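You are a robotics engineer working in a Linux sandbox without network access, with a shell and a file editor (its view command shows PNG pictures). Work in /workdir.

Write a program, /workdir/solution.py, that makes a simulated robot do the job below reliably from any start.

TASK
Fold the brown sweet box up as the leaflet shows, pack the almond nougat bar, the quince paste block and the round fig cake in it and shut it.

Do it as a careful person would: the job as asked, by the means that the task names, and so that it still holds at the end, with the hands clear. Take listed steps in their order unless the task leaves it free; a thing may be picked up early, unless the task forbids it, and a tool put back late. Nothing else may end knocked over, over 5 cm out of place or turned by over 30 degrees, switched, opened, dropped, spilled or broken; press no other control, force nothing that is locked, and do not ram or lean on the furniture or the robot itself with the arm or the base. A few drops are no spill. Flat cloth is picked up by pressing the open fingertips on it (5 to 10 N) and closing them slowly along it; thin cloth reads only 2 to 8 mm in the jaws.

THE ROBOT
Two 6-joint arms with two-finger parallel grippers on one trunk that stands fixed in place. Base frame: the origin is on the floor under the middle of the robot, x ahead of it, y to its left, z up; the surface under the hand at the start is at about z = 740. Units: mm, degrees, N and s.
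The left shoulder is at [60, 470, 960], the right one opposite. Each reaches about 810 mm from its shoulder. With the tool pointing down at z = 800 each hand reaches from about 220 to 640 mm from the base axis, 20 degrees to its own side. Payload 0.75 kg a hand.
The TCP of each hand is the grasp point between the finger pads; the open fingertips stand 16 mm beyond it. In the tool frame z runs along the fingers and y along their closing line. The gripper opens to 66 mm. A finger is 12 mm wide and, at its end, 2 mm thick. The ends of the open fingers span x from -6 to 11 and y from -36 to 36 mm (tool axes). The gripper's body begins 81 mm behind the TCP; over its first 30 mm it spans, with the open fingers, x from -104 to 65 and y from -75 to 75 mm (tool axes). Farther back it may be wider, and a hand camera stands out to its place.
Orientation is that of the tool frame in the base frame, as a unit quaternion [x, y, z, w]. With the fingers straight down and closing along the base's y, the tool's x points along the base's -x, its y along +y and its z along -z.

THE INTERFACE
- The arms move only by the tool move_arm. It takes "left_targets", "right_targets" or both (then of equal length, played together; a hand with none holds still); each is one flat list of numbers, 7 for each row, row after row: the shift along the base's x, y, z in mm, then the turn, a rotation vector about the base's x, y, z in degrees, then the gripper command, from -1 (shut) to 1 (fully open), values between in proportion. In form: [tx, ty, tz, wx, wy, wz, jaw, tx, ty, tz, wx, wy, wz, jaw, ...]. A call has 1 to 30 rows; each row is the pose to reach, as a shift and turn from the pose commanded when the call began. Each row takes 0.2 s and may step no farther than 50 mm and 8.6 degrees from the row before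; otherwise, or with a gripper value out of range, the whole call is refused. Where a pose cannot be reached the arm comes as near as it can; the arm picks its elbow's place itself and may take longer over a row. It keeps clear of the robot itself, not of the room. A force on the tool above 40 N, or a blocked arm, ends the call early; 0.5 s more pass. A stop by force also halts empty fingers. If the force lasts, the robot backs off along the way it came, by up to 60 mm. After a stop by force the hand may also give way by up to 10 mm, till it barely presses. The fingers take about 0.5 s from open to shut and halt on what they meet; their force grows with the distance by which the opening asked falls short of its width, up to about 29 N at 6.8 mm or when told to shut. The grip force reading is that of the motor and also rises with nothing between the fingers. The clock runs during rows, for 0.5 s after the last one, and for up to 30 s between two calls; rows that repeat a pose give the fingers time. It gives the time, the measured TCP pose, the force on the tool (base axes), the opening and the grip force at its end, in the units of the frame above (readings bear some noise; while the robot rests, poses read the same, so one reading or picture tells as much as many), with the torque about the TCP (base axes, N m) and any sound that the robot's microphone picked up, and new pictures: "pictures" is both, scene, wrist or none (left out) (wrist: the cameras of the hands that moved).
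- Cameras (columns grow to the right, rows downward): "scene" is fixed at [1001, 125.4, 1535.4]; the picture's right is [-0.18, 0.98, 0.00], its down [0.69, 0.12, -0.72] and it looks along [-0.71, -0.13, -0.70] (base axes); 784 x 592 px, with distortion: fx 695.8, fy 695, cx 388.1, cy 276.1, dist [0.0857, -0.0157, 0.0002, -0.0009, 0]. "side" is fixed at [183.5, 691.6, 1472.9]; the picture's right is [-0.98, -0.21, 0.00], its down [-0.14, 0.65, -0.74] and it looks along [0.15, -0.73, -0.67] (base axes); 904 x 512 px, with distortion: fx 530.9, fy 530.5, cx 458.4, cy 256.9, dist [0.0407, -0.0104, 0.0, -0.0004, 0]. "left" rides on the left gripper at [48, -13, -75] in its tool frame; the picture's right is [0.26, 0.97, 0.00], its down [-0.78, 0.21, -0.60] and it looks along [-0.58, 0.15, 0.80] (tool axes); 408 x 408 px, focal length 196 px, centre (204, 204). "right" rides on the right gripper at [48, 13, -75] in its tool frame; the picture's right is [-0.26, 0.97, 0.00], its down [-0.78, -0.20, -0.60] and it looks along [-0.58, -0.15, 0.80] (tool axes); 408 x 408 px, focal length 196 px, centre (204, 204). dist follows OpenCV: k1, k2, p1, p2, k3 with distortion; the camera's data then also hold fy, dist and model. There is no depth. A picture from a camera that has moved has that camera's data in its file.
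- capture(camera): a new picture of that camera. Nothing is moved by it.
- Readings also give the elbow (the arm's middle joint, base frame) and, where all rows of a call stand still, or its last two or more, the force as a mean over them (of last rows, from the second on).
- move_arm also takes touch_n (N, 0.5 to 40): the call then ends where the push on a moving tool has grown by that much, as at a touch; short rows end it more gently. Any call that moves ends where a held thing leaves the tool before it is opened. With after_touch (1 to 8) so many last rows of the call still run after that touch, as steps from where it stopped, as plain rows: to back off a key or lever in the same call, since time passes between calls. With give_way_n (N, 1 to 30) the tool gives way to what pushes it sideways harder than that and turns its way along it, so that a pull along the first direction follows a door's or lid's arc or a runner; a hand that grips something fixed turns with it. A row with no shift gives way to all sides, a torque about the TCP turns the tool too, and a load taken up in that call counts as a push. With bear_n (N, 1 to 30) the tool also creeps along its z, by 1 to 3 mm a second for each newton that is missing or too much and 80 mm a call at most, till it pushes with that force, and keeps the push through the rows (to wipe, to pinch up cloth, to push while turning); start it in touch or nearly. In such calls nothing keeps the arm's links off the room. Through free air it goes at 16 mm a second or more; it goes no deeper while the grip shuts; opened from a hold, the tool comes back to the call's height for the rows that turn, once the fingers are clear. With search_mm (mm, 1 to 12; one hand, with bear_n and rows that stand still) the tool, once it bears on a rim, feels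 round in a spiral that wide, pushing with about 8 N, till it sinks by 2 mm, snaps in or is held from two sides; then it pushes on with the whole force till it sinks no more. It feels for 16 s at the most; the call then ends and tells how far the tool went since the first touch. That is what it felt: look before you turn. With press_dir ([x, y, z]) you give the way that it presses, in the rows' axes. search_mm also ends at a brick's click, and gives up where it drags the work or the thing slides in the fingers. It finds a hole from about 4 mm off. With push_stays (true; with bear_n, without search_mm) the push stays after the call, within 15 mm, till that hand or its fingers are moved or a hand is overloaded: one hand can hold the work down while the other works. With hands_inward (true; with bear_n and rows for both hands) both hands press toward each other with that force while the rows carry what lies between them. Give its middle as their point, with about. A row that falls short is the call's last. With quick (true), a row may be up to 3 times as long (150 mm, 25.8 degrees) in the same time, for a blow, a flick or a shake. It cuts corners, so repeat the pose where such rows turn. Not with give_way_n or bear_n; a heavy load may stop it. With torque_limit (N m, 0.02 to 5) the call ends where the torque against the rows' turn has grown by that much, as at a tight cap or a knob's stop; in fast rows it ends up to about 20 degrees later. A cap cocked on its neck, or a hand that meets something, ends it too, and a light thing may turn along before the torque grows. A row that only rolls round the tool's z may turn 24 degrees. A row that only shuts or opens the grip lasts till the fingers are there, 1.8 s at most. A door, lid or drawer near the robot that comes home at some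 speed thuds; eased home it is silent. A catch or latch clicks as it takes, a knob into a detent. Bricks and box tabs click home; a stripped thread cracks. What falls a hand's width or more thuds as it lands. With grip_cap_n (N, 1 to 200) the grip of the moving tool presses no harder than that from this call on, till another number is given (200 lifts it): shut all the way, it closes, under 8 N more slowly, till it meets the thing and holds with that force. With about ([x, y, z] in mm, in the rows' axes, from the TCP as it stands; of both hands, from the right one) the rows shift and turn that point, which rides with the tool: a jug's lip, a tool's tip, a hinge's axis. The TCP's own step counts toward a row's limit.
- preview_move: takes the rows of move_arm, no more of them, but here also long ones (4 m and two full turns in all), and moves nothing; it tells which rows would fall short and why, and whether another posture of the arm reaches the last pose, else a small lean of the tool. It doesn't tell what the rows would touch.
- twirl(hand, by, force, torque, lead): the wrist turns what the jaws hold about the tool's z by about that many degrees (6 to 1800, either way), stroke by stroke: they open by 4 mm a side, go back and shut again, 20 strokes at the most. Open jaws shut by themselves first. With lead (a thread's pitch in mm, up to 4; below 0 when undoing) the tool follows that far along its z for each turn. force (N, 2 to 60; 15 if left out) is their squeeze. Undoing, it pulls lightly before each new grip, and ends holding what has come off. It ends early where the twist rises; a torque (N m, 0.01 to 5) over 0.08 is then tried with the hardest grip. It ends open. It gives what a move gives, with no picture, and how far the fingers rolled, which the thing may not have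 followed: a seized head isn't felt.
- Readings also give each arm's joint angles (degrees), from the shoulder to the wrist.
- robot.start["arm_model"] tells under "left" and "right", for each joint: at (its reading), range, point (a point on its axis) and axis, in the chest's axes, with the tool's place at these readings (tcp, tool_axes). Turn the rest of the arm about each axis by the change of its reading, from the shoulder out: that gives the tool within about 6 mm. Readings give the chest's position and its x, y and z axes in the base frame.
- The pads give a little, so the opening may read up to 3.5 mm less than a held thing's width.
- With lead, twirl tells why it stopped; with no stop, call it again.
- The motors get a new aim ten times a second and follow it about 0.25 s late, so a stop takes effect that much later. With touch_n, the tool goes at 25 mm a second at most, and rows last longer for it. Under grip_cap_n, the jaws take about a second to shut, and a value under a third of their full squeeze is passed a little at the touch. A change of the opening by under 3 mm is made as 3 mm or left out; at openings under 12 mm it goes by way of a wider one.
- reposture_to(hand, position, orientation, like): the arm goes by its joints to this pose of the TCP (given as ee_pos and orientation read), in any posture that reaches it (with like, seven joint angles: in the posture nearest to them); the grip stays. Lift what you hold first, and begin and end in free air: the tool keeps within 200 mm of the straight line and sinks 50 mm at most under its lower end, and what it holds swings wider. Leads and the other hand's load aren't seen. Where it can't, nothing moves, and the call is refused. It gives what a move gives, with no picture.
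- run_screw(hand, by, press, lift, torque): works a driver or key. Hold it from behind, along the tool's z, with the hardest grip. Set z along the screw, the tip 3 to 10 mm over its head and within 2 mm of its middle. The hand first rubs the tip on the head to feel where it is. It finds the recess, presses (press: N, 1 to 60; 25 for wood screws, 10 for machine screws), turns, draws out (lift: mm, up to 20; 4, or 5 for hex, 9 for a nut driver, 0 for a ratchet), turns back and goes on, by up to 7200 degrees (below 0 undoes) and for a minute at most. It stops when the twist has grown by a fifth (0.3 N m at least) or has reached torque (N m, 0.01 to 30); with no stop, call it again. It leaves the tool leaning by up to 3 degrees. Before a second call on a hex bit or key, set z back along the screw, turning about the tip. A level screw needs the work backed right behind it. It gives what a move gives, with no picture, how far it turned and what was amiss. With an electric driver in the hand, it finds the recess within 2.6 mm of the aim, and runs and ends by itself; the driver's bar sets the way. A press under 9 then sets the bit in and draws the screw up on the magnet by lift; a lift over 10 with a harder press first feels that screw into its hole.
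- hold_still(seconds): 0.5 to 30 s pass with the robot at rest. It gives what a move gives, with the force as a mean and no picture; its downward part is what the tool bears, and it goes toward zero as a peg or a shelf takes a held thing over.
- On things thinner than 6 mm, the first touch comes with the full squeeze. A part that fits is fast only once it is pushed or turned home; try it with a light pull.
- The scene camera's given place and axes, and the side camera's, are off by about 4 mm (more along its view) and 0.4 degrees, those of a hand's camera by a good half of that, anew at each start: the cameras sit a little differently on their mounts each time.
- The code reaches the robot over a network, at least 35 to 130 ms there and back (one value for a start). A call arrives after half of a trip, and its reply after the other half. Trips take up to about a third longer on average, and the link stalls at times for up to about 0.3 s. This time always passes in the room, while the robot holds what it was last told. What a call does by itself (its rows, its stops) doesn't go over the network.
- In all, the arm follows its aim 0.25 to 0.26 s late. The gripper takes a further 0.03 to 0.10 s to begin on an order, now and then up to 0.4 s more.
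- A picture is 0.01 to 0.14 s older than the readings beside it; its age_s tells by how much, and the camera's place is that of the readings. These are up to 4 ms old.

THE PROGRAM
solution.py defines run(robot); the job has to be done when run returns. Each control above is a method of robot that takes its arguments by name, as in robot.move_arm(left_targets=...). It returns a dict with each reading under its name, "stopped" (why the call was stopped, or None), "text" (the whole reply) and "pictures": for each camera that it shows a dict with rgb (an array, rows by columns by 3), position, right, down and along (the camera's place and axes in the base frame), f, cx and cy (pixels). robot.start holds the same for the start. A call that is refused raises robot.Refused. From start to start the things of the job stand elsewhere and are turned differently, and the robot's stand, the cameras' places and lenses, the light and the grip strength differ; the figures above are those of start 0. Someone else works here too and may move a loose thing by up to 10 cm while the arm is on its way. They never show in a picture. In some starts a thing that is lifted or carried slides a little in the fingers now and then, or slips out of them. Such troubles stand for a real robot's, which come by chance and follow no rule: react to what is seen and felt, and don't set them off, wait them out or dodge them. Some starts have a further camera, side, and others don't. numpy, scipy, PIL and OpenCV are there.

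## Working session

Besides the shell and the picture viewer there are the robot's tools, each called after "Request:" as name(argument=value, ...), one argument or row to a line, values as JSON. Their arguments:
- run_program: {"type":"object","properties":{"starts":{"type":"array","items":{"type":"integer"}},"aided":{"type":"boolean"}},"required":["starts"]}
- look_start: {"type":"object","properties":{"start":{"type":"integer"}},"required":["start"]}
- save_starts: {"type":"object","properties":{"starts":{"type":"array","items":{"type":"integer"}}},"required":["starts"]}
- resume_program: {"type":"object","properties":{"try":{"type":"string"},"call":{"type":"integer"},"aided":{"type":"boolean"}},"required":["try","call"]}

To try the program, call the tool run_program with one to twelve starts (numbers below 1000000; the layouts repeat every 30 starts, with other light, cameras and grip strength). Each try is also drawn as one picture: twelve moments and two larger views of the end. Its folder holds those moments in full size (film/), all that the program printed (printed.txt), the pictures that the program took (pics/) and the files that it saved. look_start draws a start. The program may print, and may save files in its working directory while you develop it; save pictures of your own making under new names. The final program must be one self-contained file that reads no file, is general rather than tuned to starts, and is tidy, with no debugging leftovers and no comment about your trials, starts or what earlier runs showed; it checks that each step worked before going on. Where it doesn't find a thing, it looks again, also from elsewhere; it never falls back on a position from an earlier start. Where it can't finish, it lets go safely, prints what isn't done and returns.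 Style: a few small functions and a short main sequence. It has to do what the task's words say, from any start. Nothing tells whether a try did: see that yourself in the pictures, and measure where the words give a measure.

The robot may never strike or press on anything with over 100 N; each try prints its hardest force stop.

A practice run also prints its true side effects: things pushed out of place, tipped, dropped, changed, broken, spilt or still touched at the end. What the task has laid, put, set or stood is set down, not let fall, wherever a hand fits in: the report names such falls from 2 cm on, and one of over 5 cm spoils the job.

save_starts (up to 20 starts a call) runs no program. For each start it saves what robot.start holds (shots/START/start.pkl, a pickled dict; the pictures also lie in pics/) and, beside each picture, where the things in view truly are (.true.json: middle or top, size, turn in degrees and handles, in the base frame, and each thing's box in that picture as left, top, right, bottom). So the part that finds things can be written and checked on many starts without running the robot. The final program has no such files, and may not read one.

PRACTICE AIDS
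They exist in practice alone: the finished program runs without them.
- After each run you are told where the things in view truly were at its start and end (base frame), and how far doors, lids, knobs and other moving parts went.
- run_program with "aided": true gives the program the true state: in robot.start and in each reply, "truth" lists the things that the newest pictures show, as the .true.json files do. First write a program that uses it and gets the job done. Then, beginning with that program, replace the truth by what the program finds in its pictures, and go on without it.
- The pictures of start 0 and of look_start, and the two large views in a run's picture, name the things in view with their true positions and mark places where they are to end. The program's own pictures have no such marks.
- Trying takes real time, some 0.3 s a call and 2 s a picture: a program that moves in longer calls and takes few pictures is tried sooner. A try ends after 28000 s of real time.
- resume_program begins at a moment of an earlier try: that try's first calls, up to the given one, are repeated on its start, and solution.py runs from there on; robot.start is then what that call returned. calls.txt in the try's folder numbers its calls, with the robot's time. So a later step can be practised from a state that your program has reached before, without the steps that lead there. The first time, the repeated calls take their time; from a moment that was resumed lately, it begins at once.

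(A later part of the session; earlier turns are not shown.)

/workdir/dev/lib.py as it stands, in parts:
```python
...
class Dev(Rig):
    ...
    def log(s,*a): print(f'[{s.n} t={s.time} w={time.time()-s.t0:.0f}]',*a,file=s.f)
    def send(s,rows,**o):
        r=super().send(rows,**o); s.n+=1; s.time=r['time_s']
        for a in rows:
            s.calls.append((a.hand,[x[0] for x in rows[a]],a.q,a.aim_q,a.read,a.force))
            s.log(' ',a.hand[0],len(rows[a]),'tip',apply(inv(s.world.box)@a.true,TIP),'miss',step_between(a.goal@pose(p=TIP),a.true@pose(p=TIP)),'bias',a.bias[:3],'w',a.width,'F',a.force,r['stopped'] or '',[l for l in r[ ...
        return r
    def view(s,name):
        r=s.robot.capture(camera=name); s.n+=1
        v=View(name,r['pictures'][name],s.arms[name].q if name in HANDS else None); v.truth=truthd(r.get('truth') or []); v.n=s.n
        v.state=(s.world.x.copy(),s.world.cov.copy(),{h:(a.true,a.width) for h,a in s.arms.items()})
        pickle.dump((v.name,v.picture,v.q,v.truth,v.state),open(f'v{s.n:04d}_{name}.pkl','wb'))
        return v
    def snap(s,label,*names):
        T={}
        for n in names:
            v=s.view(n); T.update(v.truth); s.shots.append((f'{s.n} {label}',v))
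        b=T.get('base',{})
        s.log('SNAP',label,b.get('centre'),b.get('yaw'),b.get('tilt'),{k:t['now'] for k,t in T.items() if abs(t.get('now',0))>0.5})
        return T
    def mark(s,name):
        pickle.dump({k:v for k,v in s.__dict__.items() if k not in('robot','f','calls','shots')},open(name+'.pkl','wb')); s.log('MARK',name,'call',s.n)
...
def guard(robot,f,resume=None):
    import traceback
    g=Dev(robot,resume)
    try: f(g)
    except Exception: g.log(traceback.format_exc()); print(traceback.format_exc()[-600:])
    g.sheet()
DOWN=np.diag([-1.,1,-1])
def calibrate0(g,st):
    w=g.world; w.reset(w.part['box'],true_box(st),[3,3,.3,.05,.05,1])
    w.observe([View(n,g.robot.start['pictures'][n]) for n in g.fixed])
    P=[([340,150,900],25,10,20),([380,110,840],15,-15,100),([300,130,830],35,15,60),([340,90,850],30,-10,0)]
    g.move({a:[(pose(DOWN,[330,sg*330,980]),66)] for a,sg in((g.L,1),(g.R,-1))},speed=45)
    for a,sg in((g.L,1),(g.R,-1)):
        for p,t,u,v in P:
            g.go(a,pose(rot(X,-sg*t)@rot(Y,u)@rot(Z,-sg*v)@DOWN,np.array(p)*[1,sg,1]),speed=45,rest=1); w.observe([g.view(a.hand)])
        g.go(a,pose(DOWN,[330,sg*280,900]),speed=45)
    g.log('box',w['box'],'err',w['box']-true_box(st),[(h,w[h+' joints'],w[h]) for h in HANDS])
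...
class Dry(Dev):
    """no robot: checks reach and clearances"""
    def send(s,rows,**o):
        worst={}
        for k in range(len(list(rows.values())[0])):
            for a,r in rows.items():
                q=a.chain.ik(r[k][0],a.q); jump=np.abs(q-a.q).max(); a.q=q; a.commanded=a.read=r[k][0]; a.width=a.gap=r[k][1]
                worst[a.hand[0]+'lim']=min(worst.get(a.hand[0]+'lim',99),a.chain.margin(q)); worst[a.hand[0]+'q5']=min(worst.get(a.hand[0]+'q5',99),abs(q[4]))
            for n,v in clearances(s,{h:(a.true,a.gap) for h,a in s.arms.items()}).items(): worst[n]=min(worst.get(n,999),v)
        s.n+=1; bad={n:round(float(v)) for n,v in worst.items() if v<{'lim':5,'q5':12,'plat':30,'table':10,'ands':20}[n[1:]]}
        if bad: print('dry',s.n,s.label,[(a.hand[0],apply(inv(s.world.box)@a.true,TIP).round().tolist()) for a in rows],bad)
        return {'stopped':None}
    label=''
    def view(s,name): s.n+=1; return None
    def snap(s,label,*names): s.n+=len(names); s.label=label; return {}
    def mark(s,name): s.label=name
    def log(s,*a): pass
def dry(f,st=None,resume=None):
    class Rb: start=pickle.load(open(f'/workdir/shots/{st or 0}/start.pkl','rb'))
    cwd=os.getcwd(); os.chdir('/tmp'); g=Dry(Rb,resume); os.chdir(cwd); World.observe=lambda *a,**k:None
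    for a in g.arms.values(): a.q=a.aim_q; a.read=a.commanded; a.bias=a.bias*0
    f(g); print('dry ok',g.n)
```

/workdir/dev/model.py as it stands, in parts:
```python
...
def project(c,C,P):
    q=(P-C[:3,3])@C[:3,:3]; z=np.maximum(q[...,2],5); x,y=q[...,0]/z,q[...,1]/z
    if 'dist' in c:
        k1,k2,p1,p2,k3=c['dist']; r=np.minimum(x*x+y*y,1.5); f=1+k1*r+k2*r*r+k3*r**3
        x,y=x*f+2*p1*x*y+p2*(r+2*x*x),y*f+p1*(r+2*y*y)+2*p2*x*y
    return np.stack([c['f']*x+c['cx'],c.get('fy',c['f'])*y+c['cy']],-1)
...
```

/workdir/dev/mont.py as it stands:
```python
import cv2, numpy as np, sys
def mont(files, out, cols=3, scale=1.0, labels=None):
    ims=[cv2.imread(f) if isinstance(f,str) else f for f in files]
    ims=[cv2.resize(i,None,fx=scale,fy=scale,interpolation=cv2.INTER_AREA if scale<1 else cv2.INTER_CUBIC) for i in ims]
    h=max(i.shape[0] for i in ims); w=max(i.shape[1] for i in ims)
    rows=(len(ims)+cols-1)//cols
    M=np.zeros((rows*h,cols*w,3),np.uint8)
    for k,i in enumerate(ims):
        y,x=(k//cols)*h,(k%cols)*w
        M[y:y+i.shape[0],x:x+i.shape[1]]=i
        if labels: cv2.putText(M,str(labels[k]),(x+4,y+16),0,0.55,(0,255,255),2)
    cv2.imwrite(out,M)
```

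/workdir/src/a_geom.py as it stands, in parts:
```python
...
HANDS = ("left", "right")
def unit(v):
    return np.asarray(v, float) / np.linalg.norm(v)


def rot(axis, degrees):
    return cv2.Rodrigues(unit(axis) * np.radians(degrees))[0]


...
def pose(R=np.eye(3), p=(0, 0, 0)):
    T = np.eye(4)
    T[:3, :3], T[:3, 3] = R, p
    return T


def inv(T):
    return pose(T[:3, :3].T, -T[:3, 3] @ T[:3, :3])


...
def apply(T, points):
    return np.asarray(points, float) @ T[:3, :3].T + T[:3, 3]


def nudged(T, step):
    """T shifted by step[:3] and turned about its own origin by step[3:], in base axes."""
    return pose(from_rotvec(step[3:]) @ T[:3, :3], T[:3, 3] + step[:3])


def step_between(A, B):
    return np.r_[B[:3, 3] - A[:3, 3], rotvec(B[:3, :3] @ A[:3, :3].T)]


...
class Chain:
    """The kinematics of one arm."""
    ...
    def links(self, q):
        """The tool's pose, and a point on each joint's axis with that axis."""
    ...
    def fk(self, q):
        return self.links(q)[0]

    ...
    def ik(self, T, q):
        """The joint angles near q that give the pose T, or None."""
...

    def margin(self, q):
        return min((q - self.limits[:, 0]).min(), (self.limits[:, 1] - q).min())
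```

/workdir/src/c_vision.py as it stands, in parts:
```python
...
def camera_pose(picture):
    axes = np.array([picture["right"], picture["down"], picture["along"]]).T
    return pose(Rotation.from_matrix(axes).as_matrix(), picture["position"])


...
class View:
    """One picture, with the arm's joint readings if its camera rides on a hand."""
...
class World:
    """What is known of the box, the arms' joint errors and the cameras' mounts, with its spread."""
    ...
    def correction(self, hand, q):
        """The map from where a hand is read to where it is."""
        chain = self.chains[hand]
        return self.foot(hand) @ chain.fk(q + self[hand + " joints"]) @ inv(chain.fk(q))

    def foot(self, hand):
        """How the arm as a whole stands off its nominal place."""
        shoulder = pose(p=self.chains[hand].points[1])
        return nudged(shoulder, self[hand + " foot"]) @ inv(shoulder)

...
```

```bash
cd /workdir; cat > src/d_motion.py <<'E'
# ------------------------------------------------------------------ moving

TIP = np.array([2.5, 0, 16.0])  # the middle of the fingertips in the tool frame
OPEN = 66.0
DOWN = np.diag([-1.0, 1, -1])
GIVE = np.array([0.5, 0.216, 0.252, 0.73, 0.7, 2.0])  # degrees that each joint yields per N m
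SAG = np.array([0, 0.16, 0.185, 0.55, 0.42, 0])  # degrees per N m of the arm's own weight
DRAG = np.array([[0.3, 0.2, 0.28, 0.15, 0.13, 0.3], [0, 0.075, 0.065, 0, 0, 0]])  # friction: flat, by weight


class Failed(Exception):
    """A step that cannot be finished."""


def tool(tip, along, closing, finger=0.0):
    """The tool pose with its fingers along `along`, and the fingertip at tool y = finger on `tip`."""
    z = unit(along)
    y = unit(closing - (closing @ z) * z)
    R = np.array([np.cross(y, z), y, z]).T
    return pose(R, np.asarray(tip, float) - R @ (TIP + finger * Y))


class Aim:
    """A true tool pose with its finger gap and the force that the fingertips are to exert."""

    def __init__(self, T, gap, force=(0, 0, 0)):
        self.T, self.gap, self.force = T, gap, np.asarray(force, float)

    def toward(self, other, share):
        return Aim(nudged(self.T, step_between(self.T, other.T) * share),
                   self.gap + (other.gap - self.gap) * share, self.force + (other.force - self.force) * share)


class Arm:
    """One arm: its readings, the pose last commanded, and where it truly is."""

    def __init__(self, hand, world, start):
        self.hand, self.world, self.chain = hand, world, world.chains[hand]
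        self.update(start)
        self.restart(self.read)

    def update(self, reply):
        hand = self.hand
        self.read = pose(Rotation.from_quat(reply[hand + "_orientation"]).as_matrix(), reply[hand + "_ee_pos"])
        self.q = np.array(reply[hand + "_joint angles"])[Chain.JOINTS]
        self.width, self.force = reply[hand + "_grip_width"], np.array(reply[hand + "_ft_force"])

    def restart(self, commanded):
        self.commanded, self.aim, self.planned = commanded, Aim(self.true, self.width), self.q
        self.heading, self.trim = np.zeros(6), np.zeros(6)

    @property
    def true(self):
        return self.world.correction(self.hand, self.q) @ self.read

    def solve(self, T, q):
        """The joint readings near q at which the tool truly is at T, or None if out of reach."""
        error = self.world[self.hand + " joints"]
        q = self.chain.ik(inv(self.world.foot(self.hand)) @ T, q + error)
        return q - error if q is not None and self.chain.margin(q - error) > 0.3 else None

    def command_for(self, aim):
        """The pose to command so that the soft joints end up at the aim and exert its force."""
        q = self.solve(nudged(aim.T, self.trim), self.planned)
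        if q is None:
            raise Failed(f"the {self.hand} hand cannot reach {aim.T[:3, 3].round()}")
        self.heading, self.planned = np.clip(self.heading + (q - self.planned) / 0.1, -1, 1), q
        weight, push = self.chain.weight(q), self.chain.torques(q, TIP, aim.force)
        q = q - SAG * weight + (DRAG[0] + DRAG[1] * np.abs(weight)) * self.heading + GIVE * push
        return self.chain.fk(np.clip(q, *(self.chain.limits + [0.2, -0.2]).T))


class Rig:
    """The robot with what it knows of its world."""

    def __init__(self, robot):
        self.robot = robot
        self.world = World({hand: Chain(robot.start, hand) for hand in HANDS})
        self.arms = {hand: Arm(hand, self.world, robot.start) for hand in HANDS}
        self.fixed = [name for name in robot.start["pictures"] if name not in HANDS]

    def move(self, paths, speed=25, rest=0, **options):
        """Take arms through their aims in step, at most `speed` mm a row."""
        rows = {arm: [] for arm in paths}
        for aims in zip(*paths.values()):
            count = 1 + int(max(
                max(np.linalg.norm(span[:3]) / speed, np.linalg.norm(span[3:]) / 6)
                + np.linalg.norm(aim.force - arm.aim.force) / 6
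                for arm, aim in zip(paths, aims) for span in [step_between(arm.aim.T, aim.T)]))
            for arm, aim in zip(paths, aims):
                steps = [arm.aim.toward(aim, (k + 1) / count) for k in range(count)]
                rows[arm] += [(arm.command_for(step), step.gap) for step in steps]
                arm.aim = aim
        rows = {arm: r + r[-1:] * rest for arm, r in rows.items()}
        for first in range(0, len(rows[arm]), 30):
            reply = self.send({arm: r[first:first + 30] for arm, r in rows.items()}, **options)
            if reply["stopped"]:
                break
        return reply

    def send(self, rows, **options):
        targets = {arm.hand + "_targets": [float(v) for T, gap in r for v in (
            *step_between(arm.commanded, T), np.clip(2 * gap / OPEN - 1, -1, 1))] for arm, r in rows.items()}
        reply = self.robot.move_arm(**targets, **options)
        for arm in self.arms.values():
            arm.update(reply)
        for arm, r in rows.items():
            arm.commanded = r[-1][0]
            if reply["stopped"]:
                arm.restart(arm.read)
        return reply

    def go(self, arm, T, gap=None, force=(0, 0, 0), **options):
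        return self.move({arm: [Aim(T, arm.aim.gap if gap is None else gap, force)]}, **options)

    def reposture(self, arm, T):
        """Go by the joints to a pose as it is read; the commanded pose is known from then on."""
        arm.update(self.robot.reposture_to(
            hand=arm.hand, position=T[:3, 3].tolist(), orientation=Rotation.from_matrix(T[:3, :3]).as_quat().tolist()))
        arm.restart(T)

    def view(self, name):
        picture = self.robot.capture(camera=name)["pictures"][name]
        return View(name, picture, self.arms[name].q if name in HANDS else None)


E
python3 - <<'E'
import re
p='/workdir/src/a_geom.py'; s=open(p).read()
s=s.replace('''    def margin(self, q):''','''    def torques(self, q, point, force):
        """The joint torques (N m) that exert a force at a point of the tool."""
        T, points, axes = self.links(q)
        return (np.cross(apply(T, point) - points, force) * axes).sum(1) / 1000

    def weight(self, q):
        """The joint torques (N m) from the arm's own weight."""
        T, points, axes = self.links(q)
        middles = [points[0], points[[1, 2]].mean(0), points[[2, 4]].mean(0), points[3],
                   points[[4, 5]].mean(0), apply(T, [-8, 0, -100])]
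        loads = np.triu(np.tile([0, 7.8, 7.4, 0, 1.5, 6.4], (6, 1)))
        return (np.cross(loads @ middles - loads.sum(1)[:, None] * points, -Z) * axes).sum(1) / 1000

    def margin(self, q):''')
open(p,'w').write(s)
p='/workdir/dev/lib.py'; s=open(p).read()
s=s.replace("a.q,a.aim_q,a.read,a.force))","a.q,a.planned,a.read,np.r_[a.force,r[a.hand+'_ft_torque']]))")
s=s.replace("step_between(a.goal@pose(p=TIP),a.true@pose(p=TIP)),'bias',a.bias[:3],","step_between(inv(s.world.box)@a.aim.T@pose(p=TIP),inv(s.world.box)@a.true@pose(p=TIP))[:3],")
s=s.replace("DOWN=np.diag([-1.,1,-1])\n","")
s=s.replace("    g.move({a:[(pose(DOWN,[330,sg*330,980]),66)] for a,sg in((g.L,1),(g.R,-1))},speed=45)\n","    for a,sg in((g.L,1),(g.R,-1)): g.reposture(a,pose(DOWN,[330,sg*330,980]))\n")
s=s.replace("speed=45","speed=35")
s=s.replace("    def view(s,name):\n        r=","    def reposture(s,a,T): super().reposture(a,T); s.n+=1\n    def view(s,name):\n        r=")
s=s.replace("a.width=a.gap=r[k][1]","a.width=r[k][1]").replace("(a.true,a.gap)","(a.true,a.width)")
s=s.replace("q=a.chain.ik(r[k][0],a.q); jump=np.abs(q-a.q).max(); a.q=q;","q=a.chain.ik(r[k][0],a.q); j=step_between(a.commanded,r[k][0]); assert np.linalg.norm(j[:3])<50 and np.linalg.norm(j[3:])<8.6,j; a.q=q;")
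s=s.replace("    label=''\n","    label=''\n    def reposture(s,a,T): a.q=a.chain.ik(T,a.q); a.read=T; a.restart(T); s.n+=1\n")
s=s.replace("a.q=a.aim_q; a.read=a.commanded; a.bias=a.bias*0","a.read=a.commanded")
open(p,'w').write(s)
E
cat > solution.py <<'E'
import sys; sys.path.insert(0,'/workdir/dev')
from lib import *
def main(g):
    calibrate0(g,19); g.mark('cal')
    L,R=g.L,g.R; w=g.world; B=w.box; Rb=B[:3,:3]
    H=lambda z:B@tool([-45,10,z],[.15,-.55,-1],X)
    gap=30; al=rot(Y,14)@-Z
    def P(a,r=53,dz=0): return B@tool([91.5+r*np.cos(np.radians(a)),0,r*np.sin(np.radians(a))+dz],al,-X,-gap/2)
    g.move({L:[Aim(H(40),50)],R:[Aim(P(0,61,40),gap)]})
    g.move({L:[Aim(H(10),50)],R:[Aim(P(0,61,10),gap)]},speed=10)
    g.go(L,H(3),speed=4); g.go(L,H(3),force=-10*Z); g.go(L,H(3),force=-20*Z)
    g.go(R,P(0,61,0),speed=4); g.go(R,P(0,61,0),force=-4*Z); g.mark('down')
    g.go(R,P(0,53,0),force=-3*Z,speed=3)
    g.go(R,P(0,53,0),force=Rb@[-5,0,-2]); g.snap('push','right')
    last=0
    for a in(10,25,50,90):
        g.move({R:[Aim(P(b,53-b/9),gap,Rb@[-5*max(0,1-b/50),0,1]) for b in np.linspace(last,a,5)[1:]]},speed=5); last=a; g.snap(f'a{a}','right')
    g.move({R:[Aim(P(b,45),gap) for b in(80,70)]},speed=5); g.snap('back','right')
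    g.go(R,P(70,45,50)); g.snap('rel','right','scene','side')
def run(robot): guard(robot,main)
if __name__=='__main__': dry(main,19)
E
python3 solution.py
```

```text
Traceback (most recent call last):
  File "/workdir/solution.py", line 21, in <module>
    if __name__=='__main__': dry(main,19)
                             ~~~^^^^^^^^^
  File "/workdir/dev/lib.py", line 131, in dry
    f(g); print('dry ok',g.n)
    ~^^^
  File "/workdir/solution.py", line 9, in main
    g.move({L:[Aim(H(40),50)],R:[Aim(P(0,61,40),gap)]})
    ~~~~~~^^^^^^^^^^^^^^^^^^^^^^^^^^^^^^^^^^^^^^^^^^^^^
  File "/workdir/src/d_motion.py", line 92, in move
    rows[arm] += [(arm.command_for(step), step.gap) for step in steps]
                   ~~~~~~~~~~~~~~~^^^^^^
  File "/workdir/src/d_motion.py", line 66, in command_for
    raise Failed(f"the {self.hand} hand cannot reach {aim.T[:3, 3].round()}")
lib.Failed: the left hand cannot reach [ 357. -178.  797.]
```

```bash
cd /workdir; sed -i 's/tool(\[-45,10,z\],\[.15,-.55,-1\],X)/tool([-45,40,z],[.3,-.9,-1],np.array([.9,.3,0]))/; s/al=rot(Y,14)@-Z/al=rot(Y,14)@rot(X,20)@-Z/; s/np.radians(a)),0,r/np.radians(a)),30,r/' solution.py; python3 solution.py
```

```text
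dry 25 cal [('l', [-59.0, 53.0, -34.0])] {'ltable': -2}
dry 26 cal [('r', [146.0, 30.0, 13.0])] {'ltable': -2}
dry 27 cal [('r', [143.0, 28.0, 7.0])] {'ltable': -2}
dry 28 down [('r', [134.0, 35.0, 21.0])] {'ltable': -2}
dry 29 down [('r', [125.0, 40.0, 20.0])] {'ltable': -2}
dry 31 push [('r', [126.0, 40.0, 34.0])] {'ltable': -2}
dry 33 a10 [('r', [123.0, 39.0, 47.0])] {'ltable': -2}
dry 35 a25 [('r', [112.0, 36.0, 62.0])] {'ltable': -2}
dry 37 a50 [('r', [81.0, 36.0, 67.0])] {'ltable': -2}
dry 39 a90 [('r', [100.0, 30.0, 55.0])] {'ltable': -2}
dry 41 back [('r', [102.0, 31.0, 120.0])] {'ltable': -2}
dry ok 44
```

Request:
run_program(
  starts=[19],
  aided=true,
)

```text
start 19: the program ran to its end; ended at 56 s after 44 calls; force stops 0; side effects: sweet box is still touched; picture: runs/012_start19/film.png
truly, at the start (base frame, mm): brown sweet box middle [404.0, -196.0, 741.0], turned -3.0 degrees; almond nougat bar middle [308.0, -535.0, 750.0], turned -124.0 degrees; brown sweet box inside top [404.0, -194.0, 743.0], turned -3.0 degrees; quince paste block middle [447.0, -585.0, 751.0], turned -19.0 degrees; round fig cake middle [399.0, 275.0, 751.0], turned 48.0 degrees; brown sweet box left lid wing middle [307.0, 54.0, 741.0], turned to 0.0 degrees (shut 90.0, open 0.0); brown sweet box left back ear middle [292.0, -68.0, 741.0], turned to 0.0 degrees (shut 90.0, open 0.0); brown sweet box lid middle [415.0, 45.0, 741.0], turned to 0.0 degrees (shut 90.0, open 0.0); brown sweet box back wall middle [409.0, -72.0, 741.0], turned to -0.0 degrees (shut 90.0, open 0.0); brown sweet box left side middle [286.0, -190.0, 741.0], turned to 0.0 degrees (shut 90.0, open 0.0); brown sweet box lid flap middle [420.0, 159.0, 741.0], turned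 to 0.0 degrees (shut 90.0, open 0.0); brown sweet box right lid wing middle [523.0, 44.0, 741.0], turned to 0.0 degrees (shut 90.0, open 0.0); brown sweet box right back ear middle [527.0, -79.0, 741.0], turned to 0.0 degrees (shut 90.0, open 0.0); brown sweet box inner wall middle [395.0, -378.0, 741.0], turned to -0.0 degrees (shut 90.0, open 0.0); brown sweet box wall top middle [396.0, -349.0, 741.0], turned to -0.0 degrees (shut 90.0, open 0.0); brown sweet box front wall middle [398.0, -319.0, 741.0], turned to -0.0 degrees (shut 90.0, open 0.0)
truly, at the end (base frame, mm): brown sweet box middle [403.0, -196.0, 741.0], turned -3.0 degrees; almond nougat bar middle [308.0, -535.0, 750.0], turned -124.0 degrees; brown sweet box inside top [403.0, -194.0, 743.0], turned -3.0 degrees; quince paste block middle [447.0, -585.0, 751.0], turned -19.0 degrees; round fig cake middle [399.0, 275.0, 751.0], turned 48.0 degrees; brown sweet box left side middle [285.0, -190.0, 741.0], turned to 0.0 degrees (shut 90.0, open 0.0); brown sweet box back wall middle [409.0, -73.0, 741.0], turned to 0.0 degrees (shut 90.0, open 0.0); brown sweet box left back ear middle [291.0, -68.0, 741.0], turned to 0.0 degrees (shut 90.0, open 0.0); brown sweet box right side middle [521.0, -202.0, 742.0], turned to 0.0 degrees (shut 90.0, open 0.0); brown sweet box right back ear middle [527.0, -79.0, 742.0], turned to 0.0 degrees (shut 90.0, open 0.0); brown sweet box front wall middle [397.0, -319.0, 742.0], turned to -0.0 degrees (shut 90.0, open 0.0); brown sweet box left front ear middle [279.0, -313.0, 742.0], turned to 0.0 degrees (shut 90.0, open 0.0); brown sweet box right front ear middle [515.0, -324.0, 742.0], turned to 0.0 degrees (shut 90.0, open 0.0); brown sweet box lid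 middle [415.0, 45.0, 742.0], turned to -0.0 degrees (shut 90.0, open 0.0); brown sweet box wall top middle [396.0, -349.0, 742.0], turned to -0.0 degrees (shut 90.0, open 0.0); brown sweet box left lid wing middle [307.0, 54.0, 741.0], turned to 0.0 degrees (shut 90.0, open 0.0)
truly, parts that move: brown sweet box left lid wing turns from 90 (shut) to 0 (open) degrees: 0 at the start, 0 to 0 on the way, 0 at the end; brown sweet box left back ear turns from 90 (shut) to 0 (open) degrees: 0 at the start, 0 to 0 on the way, 0 at the end; brown sweet box lid turns from 90 (shut) to 0 (open) degrees: 0 at the start, 0 to 0 on the way, -0 at the end; brown sweet box back wall turns from 90 (shut) to 0 (open) degrees: -0 at the start, -0 to -0 on the way, 0 at the end; brown sweet box left side turns from 90 (shut) to 0 (open) degrees: 0 at the start, 0 to 0 on the way, 0 at the end; brown sweet box lid flap turns from 90 (shut) to 0 (open) degrees: 0 at the start, 0 to 0 on the way, 0 at the end; brown sweet box right lid wing turns from 90 (shut) to 0 (open) degrees: 0 at the start, 0 to 0 on the way, 0 at the end; brown sweet box right back ear turns from 90 (shut) to 0 (open) degrees: 0 at the start, 0 to 0 on the way, 0 at the end
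```

```bash
cd /workdir; d=$(ls -d runs/* | tail -1); echo $d; cut -c1-200 $d/log.txt
```

```text
runs/012_start19
[3 t=5.5 w=4]   l 7 tip [-84.6 335.3 145.4] miss [ 1.5 -1.2  1.2] w 66.1 F [-3.8  2.3  0.4]  
[5 t=9.6 w=7]   l 16 tip [-34.1 302.9  82.6] miss [ 0.1  0.1 -0.5] w 66.1 F [0.3 0.7 1. ]  
[7 t=12.5 w=10]   l 10 tip [-123.9  315.3   73.6] miss [ 0.6  1.7 -1.2] w 66.1 F [-0.6 -0.6  1.4]  
[9 t=15.8 w=13]   l 12 tip [-78.4 273.8  95.2] miss [-1.4 -1.   0.7] w 66.1 F [-1.8  2.7  0.2]  
[11 t=17.9 w=15]   l 6 tip [-100.4  472.7  142.1] miss [-1.2  0.4 -0.3] w 66.1 F [ 2.8 -2.4  0.3]  
[12 t=19.9 w=16]   r 7 tip [-71.7  48.  143. ] miss [-0.1 -0.9 -1.2] w 66.1 F [-2.3 -1.7  0.2]  
[14 t=23.9 w=20]   r 16 tip [-23.2  87.3  82.1] miss [ 1.3  0.5 -0.9] w 66.1 F [-0.3  0.5  0.8]  
[16 t=26.8 w=23]   r 10 tip [-113.1   67.6   74.6] miss [ 1.3 -0.9 -0.2] w 66.1 F [0.6 0.8 1.1]  
[18 t=30.0 w=25]   r 12 tip [-71.5 111.6  95. ] miss [ 0.2 -0.6  0.6] w 66.1 F [-1.4 -1.8 -0.1]  
[20 t=32.1 w=28]   r 6 tip [-74.3 -84.7 146.5] miss [1.6 1.7 4. ] w 66.1 F [ 2.8  2.3 -0.3]  
[20 t=32.1 w=28] box [ 407.1 -197.   741.5    0.     0.    -2.5] err [ 3.5 -1.3  0.   0.   0.   0.1] [('left', array([ 0.1,  0.3, -0.5,  0.4, -0.4,  0.2]), array([ 1.3,  1.4,  1.9,  0.2,  0. , -0. ]))
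[20 t=32.1 w=28] MARK cal call 20
[21 t=36.3 w=30]   l 18 tip [-46.2  39.4  40.2] miss [-1.2 -0.6  0.2] w 50.9 F [-3.3  4.4  1. ]  
[21 t=36.3 w=30]   r 18 tip [136.9  30.2  42.5] miss [-1.   1.4 -0.7] w 31.5 F [-6.  -2.6  1.2]  
[22 t=37.7 w=32]   l 4 tip [-47.   39.5  10.1] miss [-2.  -0.5  0.1] w 50.9 F [-2.7  4.5  1.9]  
[22 t=37.7 w=32]   r 4 tip [136.5  29.9  12.1] miss [-1.4  1.1 -1.1] w 31.5 F [-1.  -0.2  0.9]  
[23 t=38.7 w=33]   l 2 tip [-45.5  37.1   5.3] miss [-0.5 -2.9  2.3] w 50.9 F [-3.9  5.7  3. ]  
[24 t=39.7 w=34]   l 2 tip [-45.5  36.7   5. ] miss [-0.5 -3.3  2. ] w 50.9 F [ 0.2  1.8 11.4]  
[25 t=40.9 w=36]   l 2 tip [-45.4  36.8   4.9] miss [-0.4 -3.2  1.9] w 50.9 F [-0.9  3.9 19.9]  
[26 t=42.1 w=38]   r 3 tip [137.5  29.1   3.8] miss [-0.4  0.3  0.7] w 31.5 F [-6.7 -2.5  2.1]  
[27 t=42.9 w=39]   r 1 tip [138.1  29.3   3.9] miss [0.2 0.5 0.7] w 31.2 F [-8.2 -3.3  6.8]  
[27 t=42.9 w=39] MARK down call 27
[28 t=44.6 w=42]   r 3 tip [131.9  27.3   3.3] miss [ 2.  -1.6  0.1] w 29.3 F [ 9.9  2.8 -0.7]  
[29 t=45.4 w=43]   r 1 tip [131.1  26.7   3.7] miss [ 1.2 -2.1  0.5] w 30.0 F [13.8  5.  -2.1]  
[30 t=45.4 w=44] SNAP push [404.0, -196.0, 741.0] -3.0 0 {}
[31 t=46.9 w=46]   r 4 tip [130.1  26.5  11.3] miss [ 2.1 -2.3 -0.9] w 30.0 F [ 9.5  2.7 -4.7]  
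[32 t=46.9 w=47] SNAP a10 [403.0, -196.0, 741.0] -3.0 0 {'sideR': 8.4}
[33 t=48.4 w=48]   r 4 tip [117.4  33.8  24.4] miss [-5.  5.  0.] w 28.9 F [ 6.4  3.1 -1.2]  
[34 t=48.4 w=49] SNAP a25 [403.0, -196.0, 741.0] -3.0 0 {}
[35 t=50.8 w=52]   r 8 tip [107.8  29.3  40.6] miss [0.4 0.5 1. ] w 28.9 F [ 5.7  3.  -1.7]  
[36 t=50.8 w=53] SNAP a50 [403.0, -196.0, 741.0] -3.0 0 {}
[37 t=53.1 w=56]   r 8 tip [77.  29.3 47.2] miss [0.1 0.4 1. ] w 28.9 F [ 4.9  2.3 -2.2]  
[38 t=53.1 w=56] SNAP a90 [403.0, -196.0, 741.0] -3.0 0 {}
[39 t=54.6 w=58]   r 4 tip [91.8 28.9 45.4] miss [-0.5  0.1 -0.1] w 28.9 F [-4.7 -2.2  0.5]  
[40 t=54.6 w=59] SNAP back [403.0, -196.0, 741.0] -3.0 0 {}
[41 t=55.9 w=60]   r 3 tip [93.3 29.  95.2] miss [ 1.   0.2 -0.3] w 28.9 F [ 1.3  0.5 -1.8]  
[44 t=55.9 w=63] SNAP rel [403.0, -196.0, 741.0] -3.0 0 {}
```

```bash
cd /workdir; cat > solution.py <<'E'
import sys; sys.path.insert(0,'/workdir/dev')
from lib import *
def main(g):
    L,R=g.L,g.R; w=g.world; B=w.box; Rb=B[:3,:3]
    gap=30; al=rot(Y,14)@rot(X,20)@-Z
    def P(a,r=53,dz=0): return B@tool([91.5+r*np.cos(np.radians(a)),30,r*np.sin(np.radians(a))+dz],al,-X,-gap/2)
    F=lambda b:Rb@(rot(Y,-b)@[-12*np.clip((60-b)/30,0,1),0,1])
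    g.go(R,P(0,53,0),force=-5*Z,speed=3)
    g.go(R,P(0,53,0),force=Rb@[-12,0,-5]); g.snap('push','right')
    last=0
    for a in(8,16,25,40,60,90):
        g.move({R:[Aim(P(b,53-b/9),gap,F(b)) for b in np.linspace(last,a,4)[1:]]},speed=5); last=a; g.snap(f'a{a}','right')
    g.move({R:[Aim(P(b,45),gap) for b in(80,70)]},speed=5); g.snap('back','right')
    g.go(R,P(70,45,50)); g.snap('rel','right','scene','side')
def run(robot): guard(robot,main,'/workdir/runs/012_start19/down.pkl')
if __name__=='__main__': dry(main,19,'/workdir/runs/012_start19/down.pkl')
E
python3 - <<'E'
p='/workdir/dev/lib.py'; s=open(p).read()
s=s.replace("    label=''\n","    label=''\n    def move(s,paths,**o): return super().move({a:[Aim(x.T,x.gap) for x in p] for a,p in paths.items()},**o)\n")
s=s.replace("a.read=a.commanded\n","a.aim.force=a.aim.force*0; a.read=a.commanded=a.command_for(a.aim)\n")
open(p,'w').write(s)
E
python3 solution.py; cat > dev/last.sh <<'E'
#!/bin/bash
cd /workdir; d=$(ls -d runs/* | tail -1); echo $d; grep -E "${1:-.}" $d/log.txt | cut -c1-${2:-190}
E
chmod +x dev/last.sh
```

```text
dry ok 48
```

Request:
resume_program(
  try="012_start19",
  call=27,
  aided=true,
)

```text
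start 19: the program ran to its end; ended at 59 s after 21 calls; force stops 0; side effects: sweet box is still touched; picture: runs/013_start19/film.png
truly, at the start (base frame, mm): brown sweet box middle [404.0, -196.0, 741.0], turned -3.0 degrees; almond nougat bar middle [308.0, -535.0, 750.0], turned -124.0 degrees; brown sweet box inside top [404.0, -194.0, 743.0], turned -3.0 degrees; quince paste block middle [447.0, -585.0, 751.0], turned -19.0 degrees; round fig cake middle [399.0, 275.0, 751.0], turned 48.0 degrees; brown sweet box left lid wing middle [307.0, 54.0, 741.0], turned to 0.0 degrees (shut 90.0, open 0.0); brown sweet box left back ear middle [292.0, -68.0, 741.0], turned to 0.0 degrees (shut 90.0, open 0.0); brown sweet box lid middle [415.0, 45.0, 741.0], turned to 0.0 degrees (shut 90.0, open 0.0); brown sweet box back wall middle [409.0, -72.0, 741.0], turned to -0.0 degrees (shut 90.0, open 0.0); brown sweet box left side middle [286.0, -190.0, 741.0], turned to 0.0 degrees (shut 90.0, open 0.0); brown sweet box lid flap middle [420.0, 159.0, 741.0], turned to 0.0 degrees (shut 90.0, open 0.0); brown sweet box right lid wing middle [523.0, 44.0, 741.0], turned to 0.0 degrees (shut 90.0, open 0.0); brown sweet box right back ear middle [527.0, -79.0, 741.0], turned to 0.0 degrees (shut 90.0, open 0.0); brown sweet box inner wall middle [395.0, -378.0, 741.0], turned to -0.0 degrees (shut 90.0, open 0.0); brown sweet box wall top middle [396.0, -349.0, 741.0], turned to -0.0 degrees (shut 90.0, open 0.0); brown sweet box front wall middle [398.0, -319.0, 741.0], turned to -0.0 degrees (shut 90.0, open 0.0)
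truly, at the end (base frame, mm): brown sweet box middle [403.0, -196.0, 741.0], turned -3.0 degrees; almond nougat bar middle [308.0, -535.0, 750.0], turned -124.0 degrees; brown sweet box inside top [403.0, -194.0, 743.0], turned -3.0 degrees; quince paste block middle [447.0, -585.0, 751.0], turned -19.0 degrees; round fig cake middle [399.0, 275.0, 751.0], turned 48.0 degrees; brown sweet box left side middle [285.0, -190.0, 742.0], turned to 0.0 degrees (shut 90.0, open 0.0); brown sweet box back wall middle [409.0, -73.0, 741.0], turned to 0.0 degrees (shut 90.0, open 0.0); brown sweet box left back ear middle [291.0, -68.0, 742.0], turned to 0.0 degrees (shut 90.0, open 0.0); brown sweet box right side middle [521.0, -202.0, 742.0], turned to 0.0 degrees (shut 90.0, open 0.0); brown sweet box right back ear middle [527.0, -80.0, 742.0], turned to 0.0 degrees (shut 90.0, open 0.0); brown sweet box front wall middle [397.0, -319.0, 742.0], turned to 0.0 degrees (shut 90.0, open 0.0); brown sweet box left front ear middle [279.0, -313.0, 742.0], turned to 0.0 degrees (shut 90.0, open 0.0); brown sweet box right front ear middle [515.0, -324.0, 742.0], turned to 0.0 degrees (shut 90.0, open 0.0); brown sweet box lid middle [415.0, 45.0, 742.0], turned to -0.0 degrees (shut 90.0, open 0.0); brown sweet box wall top middle [395.0, -349.0, 742.0], turned to -0.0 degrees (shut 90.0, open 0.0); brown sweet box left lid wing middle [307.0, 54.0, 741.0], turned to 0.0 degrees (shut 90.0, open 0.0)
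truly, parts that move: brown sweet box left lid wing turns from 90 (shut) to 0 (open) degrees: 0 at the start, 0 to 0 on the way, 0 at the end; brown sweet box left back ear turns from 90 (shut) to 0 (open) degrees: 0 at the start, 0 to 0 on the way, 0 at the end; brown sweet box lid turns from 90 (shut) to 0 (open) degrees: 0 at the start, 0 to 0 on the way, -0 at the end; brown sweet box back wall turns from 90 (shut) to 0 (open) degrees: -0 at the start, -0 to -0 on the way, 0 at the end; brown sweet box left side turns from 90 (shut) to 0 (open) degrees: 0 at the start, 0 to 0 on the way, 0 at the end; brown sweet box lid flap turns from 90 (shut) to 0 (open) degrees: 0 at the start, 0 to 0 on the way, 0 at the end; brown sweet box right lid wing turns from 90 (shut) to 0 (open) degrees: 0 at the start, 0 to 0 on the way, 0 at the end; brown sweet box right back ear turns from 90 (shut) to 0 (open) degrees: 0 at the start, 0 to 0 on the way, 0 at the end
```

```bash
bash /workdir/dev/last.sh
```

```text
runs/013_start19
[28 t=44.6 w=3]   r 3 tip [132.1  26.6   3.4] miss [ 2.2 -2.2  0.2] w 29.3 F [7.9 2.7 1.4]  
[29 t=45.8 w=5]   r 3 tip [129.8  25.1   4.8] miss [-0.1 -3.7  1.6] w 30.8 F [ 9.8 -1.5  0.1]  
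[30 t=45.8 w=5] SNAP push [403.0, -196.0, 741.0] -3.0 0 {}
[31 t=47.3 w=7]   r 4 tip [112.4  36.1   7.1] miss [-16.1   7.3  -3.4] w 28.9 F [ 6.7  1.7 -0.1]  
[32 t=47.3 w=8] SNAP a8 [403.0, -196.0, 741.0] -3.0 0 {}
[33 t=48.7 w=10]   r 3 tip [103.6  37.    7.1] miss [-22.5   8.2 -10.2] w 28.9 F [ 6.1  2.9 -2.5]  
[34 t=48.7 w=10] SNAP a16 [403.0, -196.0, 741.0] -3.0 0 {}
[35 t=50.0 w=12]   r 3 tip [98.7 37.1 12.1] miss [-23.7   8.3 -12.3] w 28.9 F [ 6.8  2.8 -2. ]  
[36 t=50.0 w=12] SNAP a25 [403.0, -196.0, 741.0] -3.0 0 {}
[37 t=51.9 w=14]   r 6 tip [97.5 36.2 24.6] miss [-16.6   7.4  -9.8] w 28.9 F [ 5.9  2.2 -2.4]  
[38 t=51.9 w=15] SNAP a40 [403.0, -196.0, 741.0] -3.0 0 {}
[39 t=53.8 w=17]   r 6 tip [95.5 34.  43.1] miss [-4.6  5.2 -0.2] w 28.9 F [ 5.9  2.5 -1.4]  
[40 t=53.8 w=18] SNAP a60 [403.0, -196.0, 741.0] -3.0 0 {}
[41 t=55.8 w=20]   r 6 tip [75.3 28.8 45.4] miss [-1.6  0.  -0.8] w 28.9 F [ 4.9  1.7 -0.6]  
[42 t=55.8 w=21] SNAP a90 [403.0, -196.0, 741.0] -3.0 0 {}
[43 t=57.3 w=23]   r 4 tip [92.1 29.2 45.7] miss [-0.2  0.4  0.2] w 28.9 F [-5.  -1.1  0.8]  
[44 t=57.3 w=23] SNAP back [403.0, -196.0, 741.0] -3.0 0 {}
[45 t=58.6 w=25]   r 3 tip [91.6 28.6 94.9] miss [-0.7 -0.2 -0.6] w 28.9 F [ 0.2  0.1 -1. ]  
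[48 t=58.6 w=27] SNAP rel [403.0, -196.0, 741.0] -3.0 0 {}
```

```bash
cd /workdir; cat > solution.py <<'E'
import sys; sys.path.insert(0,'/workdir/dev')
from lib import *
def main(g):
    L,R=g.L,g.R; w=g.world; B=w.box; Rb=B[:3,:3]
    g.go(R,pose(p=60*Z)@R.aim.T)
    gap=66; al=rot(X,50)@-Z
    def P(y,z): return B@tool([-10,y,z],al,-Z,gap/2)
    g.go(R,P(-218,40),gap); g.go(R,P(-218,8),speed=10); g.go(R,P(-216,-1),speed=4)
    g.go(R,P(-214,-1),force=-6*Z); g.snap('down','right')
    for y in(-209,-206,-203,-198,-190):
        g.go(R,P(y,-1),force=-6*Z,speed=3); g.snap(f'y{y}','right')
    g.mark('in')
    g.go(R,P(-190,20),speed=5); g.snap('up','right','scene')
def run(robot): guard(robot,main,'/workdir/runs/012_start19/down.pkl')
if __name__=='__main__': dry(main,19,'/workdir/runs/012_start19/down.pkl')
E
python3 solution.py
```

```text
Traceback (most recent call last):
  File "/workdir/solution.py", line 15, in <module>
    if __name__=='__main__': dry(main,19,'/workdir/runs/012_start19/down.pkl')
                             ~~~^^^^^^^^^^^^^^^^^^^^^^^^^^^^^^^^^^^^^^^^^^^^^^
  File "/workdir/dev/lib.py", line 132, in dry
    f(g); print('dry ok',g.n)
    ~^^^
  File "/workdir/solution.py", line 8, in main
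    g.go(R,P(-218,40),gap); g.go(R,P(-218,8),speed=10); g.go(R,P(-216,-1),speed=4)
    ~~~~^^^^^^^^^^^^^^^^^^
  File "/workdir/src/d_motion.py", line 114, in go
    return self.move({arm: [Aim(T, arm.aim.gap if gap is None else gap, force)]}, **options)
           ~~~~~~~~~^^^^^^^^^^^^^^^^^^^^^^^^^^^^^^^^^^^^^^^^^^^^^^^^^^^^^^^^^^^^^^^^^^^^^^^^
  File "/workdir/dev/lib.py", line 122, in move
    def move(s,paths,**o): return super().move({a:[Aim(x.T,x.gap) for x in p] for a,p in paths.items()},**o)
                                  ~~~~~~~~~~~~^^^^^^^^^^^^^^^^^^^^^^^^^^^^^^^^^^^^^^^^^^^^^^^^^^^^^^^^^^^^^^
  File "/workdir/src/d_motion.py", line 92, in move
    rows[arm] += [(arm.command_for(step), step.gap) for step in steps]
                   ~~~~~~~~~~~~~~~^^^^^^
  File "/workdir/src/d_motion.py", line 66, in command_for
    raise Failed(f"the {self.hand} hand cannot reach {aim.T[:3, 3].round()}")
lib.Failed: the right hand cannot reach [ 443. -325.  818.]
```

```bash
cd /workdir; sed -i 's/al,-Z,gap\/2/al,Z,-gap\/2/' solution.py; python3 solution.py
```

```text
dry ok 46
```

Request:
resume_program(
  try="012_start19",
  call=27,
  aided=true,
)

```text
start 19: the program ran to its end; ended at 60 s after 19 calls; force stops 0; side effects: sweet box is still touched; sweet box inner is still touched; picture: runs/014_start19/film.png
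truly, at the start (base frame, mm): brown sweet box middle [404.0, -196.0, 741.0], turned -3.0 degrees; almond nougat bar middle [308.0, -535.0, 750.0], turned -124.0 degrees; brown sweet box inside top [404.0, -194.0, 743.0], turned -3.0 degrees; quince paste block middle [447.0, -585.0, 751.0], turned -19.0 degrees; round fig cake middle [399.0, 275.0, 751.0], turned 48.0 degrees; brown sweet box left lid wing middle [307.0, 54.0, 741.0], turned to 0.0 degrees (shut 90.0, open 0.0); brown sweet box left back ear middle [292.0, -68.0, 741.0], turned to 0.0 degrees (shut 90.0, open 0.0); brown sweet box lid middle [415.0, 45.0, 741.0], turned to 0.0 degrees (shut 90.0, open 0.0); brown sweet box back wall middle [409.0, -72.0, 741.0], turned to -0.0 degrees (shut 90.0, open 0.0); brown sweet box left side middle [286.0, -190.0, 741.0], turned to 0.0 degrees (shut 90.0, open 0.0); brown sweet box lid flap middle [420.0, 159.0, 741.0], turned to 0.0 degrees (shut 90.0, open 0.0); brown sweet box right lid wing middle [523.0, 44.0, 741.0], turned to 0.0 degrees (shut 90.0, open 0.0); brown sweet box right back ear middle [527.0, -79.0, 741.0], turned to 0.0 degrees (shut 90.0, open 0.0); brown sweet box inner wall middle [395.0, -378.0, 741.0], turned to -0.0 degrees (shut 90.0, open 0.0); brown sweet box wall top middle [396.0, -349.0, 741.0], turned to -0.0 degrees (shut 90.0, open 0.0); brown sweet box front wall middle [398.0, -319.0, 741.0], turned to -0.0 degrees (shut 90.0, open 0.0)
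truly, at the end (base frame, mm): brown sweet box middle [404.0, -196.0, 741.0], turned -3.0 degrees; almond nougat bar middle [308.0, -535.0, 750.0], turned -124.0 degrees; brown sweet box inside top [404.0, -194.0, 743.0], turned -3.0 degrees; quince paste block middle [447.0, -585.0, 751.0], turned -19.0 degrees; round fig cake middle [399.0, 275.0, 751.0], turned 48.0 degrees; brown sweet box inner wall middle [395.0, -377.0, 754.0], turned to 5.4 degrees (shut 90.0, open 0.0); brown sweet box wall top middle [397.0, -349.0, 747.0], turned to 5.8 degrees (shut 90.0, open 0.0); brown sweet box left side middle [286.0, -190.0, 741.0], turned to 0.0 degrees (shut 90.0, open 0.0); brown sweet box front wall middle [398.0, -319.0, 744.0], turned to 4.8 degrees (shut 90.0, open 0.0); brown sweet box back wall middle [410.0, -73.0, 741.0], turned to 0.0 degrees (shut 90.0, open 0.0); brown sweet box left back ear middle [292.0, -68.0, 741.0], turned to 0.0 degrees (shut 90.0, open 0.0); brown sweet box left front ear middle [280.0, -313.0, 742.0], turned to 0.0 degrees (shut 90.0, open 0.0); brown sweet box right front ear middle [516.0, -324.0, 742.0], turned to 0.0 degrees (shut 90.0, open 0.0); brown sweet box right side middle [522.0, -201.0, 742.0], turned to 0.0 degrees (shut 90.0, open 0.0); brown sweet box right back ear middle [527.0, -79.0, 741.0], turned to 0.0 degrees (shut 90.0, open 0.0); brown sweet box lid middle [415.0, 45.0, 742.0], turned to -0.0 degrees (shut 90.0, open 0.0)
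truly, parts that move: brown sweet box left lid wing turns from 90 (shut) to 0 (open) degrees: 0 at the start, 0 to 0 on the way, 0 at the end; brown sweet box left back ear turns from 90 (shut) to 0 (open) degrees: 0 at the start, 0 to 0 on the way, 0 at the end; brown sweet box lid turns from 90 (shut) to 0 (open) degrees: 0 at the start, 0 to 0 on the way, -0 at the end; brown sweet box back wall turns from 90 (shut) to 0 (open) degrees: -0 at the start, -0 to -0 on the way, 0 at the end; brown sweet box left side turns from 90 (shut) to 0 (open) degrees: 0 at the start, 0 to 0 on the way, 0 at the end; brown sweet box lid flap turns from 90 (shut) to 0 (open) degrees: 0 at the start, 0 to 0 on the way, 0 at the end; brown sweet box right lid wing turns from 90 (shut) to 0 (open) degrees: 0 at the start, 0 to 0 on the way, 0 at the end; brown sweet box right back ear turns from 90 (shut) to 0 (open) degrees: 0 at the start, 0 to 0 on the way, 0 at the end
```

```bash
bash /workdir/dev/last.sh
```

```text
runs/014_start19
[28 t=44.3 w=2]   r 4 tip [137.9  27.6  64.4] miss [ 0.  -1.2  1.2] w 31.5 F [ 0.2  0.1 -1.5]  
[29 t=48.1 w=8]   r 16 tip [ -10.5 -196.7   65.6] miss [-0.5  0.1  0.3] w 63.5 F [ 2.6  0.2 -1.4]  
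[30 t=49.5 w=10]   r 4 tip [ -10.3 -197.3   34.7] miss [-0.3 -0.6  1.4] w 63.5 F [-1.4  0.9  1.4]  
[31 t=50.8 w=11]   r 3 tip [ -10.4 -195.4   24.6] miss [-0.4 -0.6  0.3] w 63.5 F [-2.2  0.3  1.4]  
[32 t=52.3 w=13]   r 2 tip [ -10.3 -195.2   24.4] miss [-0.3 -2.4  0.1] w 64.6 F [-3.7 -3.  13.1]  
[33 t=52.3 w=14] SNAP down [404.0, -196.0, 741.0] -3.0 0 {}
[34 t=53.4 w=15]   r 2 tip [ -10.3 -195.    24.6] miss [-0.3 -7.2  0.3] w 65.4 F [-3.1 -5.4  9.2]  
[35 t=53.4 w=16] SNAP y-209 [404.0, -196.0, 741.0] -3.0 0 {}
[36 t=54.3 w=17]   r 1 tip [  -9.9 -194.8   24.3] miss [  0.1 -10.    0.1] w 65.4 F [-2.4 -7.4  8.7]  
[37 t=54.3 w=17] SNAP y-206 [404.0, -196.0, 741.0] -3.0 0 {}
[38 t=55.2 w=19]   r 1 tip [  -6.6 -191.    24.3] miss [ 3.4 -9.2 -0. ] w 65.7 F [ 0.1 -4.9  2.9]  
[39 t=55.2 w=19] SNAP y-203 [404.0, -196.0, 741.0] -3.0 0 {}
[40 t=56.3 w=21]   r 2 tip [  -6.  -185.4   24.5] miss [ 4.  -8.6  0.2] w 65.7 F [ 0.9 -5.4  3.4]  
[41 t=56.3 w=22] SNAP y-198 [404.0, -196.0, 741.0] -3.0 0 {}
[42 t=57.7 w=24]   r 3 tip [  -4.  -183.8   24.3] miss [  6. -15.   0.] w 65.7 F [ 0.7 -8.9  6.1]  
[43 t=57.7 w=24] SNAP y-190 [404.0, -196.0, 741.0] -3.0 0 {}
[43 t=57.7 w=24] MARK in call 43
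[44 t=59.6 w=27]   r 6 tip [  -5.9 -181.    44.8] miss [  4.1 -12.2  -0.5] w 66.1 F [ 1.6 -7.8 -1.4]  
[46 t=59.6 w=29] SNAP up [404.0, -196.0, 741.0] -3.0 0 {'inner': 5.4, 'top': 5.8, 'front': 4.8}
```

```bash
cd /workdir; cat > dev/show.py <<'E'
import sys; sys.path.insert(0,'/workdir/dev')
from lib import *
# usage: show.py run cols [crop x0,y0,x1,y1|-] scale n...
run=sys.argv[1]; run=sorted(glob.glob('/workdir/runs/*'))[-1] if run=='-' else glob.glob(f'/workdir/runs/{run}*')[0]
cols=int(sys.argv[2]); crop=sys.argv[3]; sc=float(sys.argv[4]); ims=[];lab=[]
for n in sys.argv[5:]:
    f=glob.glob(f'{run}/v{int(n):04d}_*.pkl')[0]; name,pic,q,T,st=pickle.load(open(f,'rb')); im=pic['rgb'][:,:,::-1]
    if q is None:
        b=st[0][:3]; cam=camera_pose(pic); c=project(pic,cam,b+[0,0,20]); k=408/(460*pic['f']/np.linalg.norm(cam[:3,3]-b))
        im=cv2.warpAffine(im,np.array([[k,0,204-k*c[0]],[0,k,204-k*c[1]]]),(408,408),flags=cv2.INTER_CUBIC)
    if crop!='-': x0,y0,x1,y1=map(int,crop.split(',')); im=im[y0:y1,x0:x1]
    ims.append(cv2.resize(im,None,fx=sc,fy=sc,interpolation=cv2.INTER_CUBIC)); lab.append(n)
mont(ims,'/workdir/m1.png',cols,1,lab)
E
python3 dev/show.py - 3 100,130,300,330 2 33 43 45
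```

```text
(no output)
```

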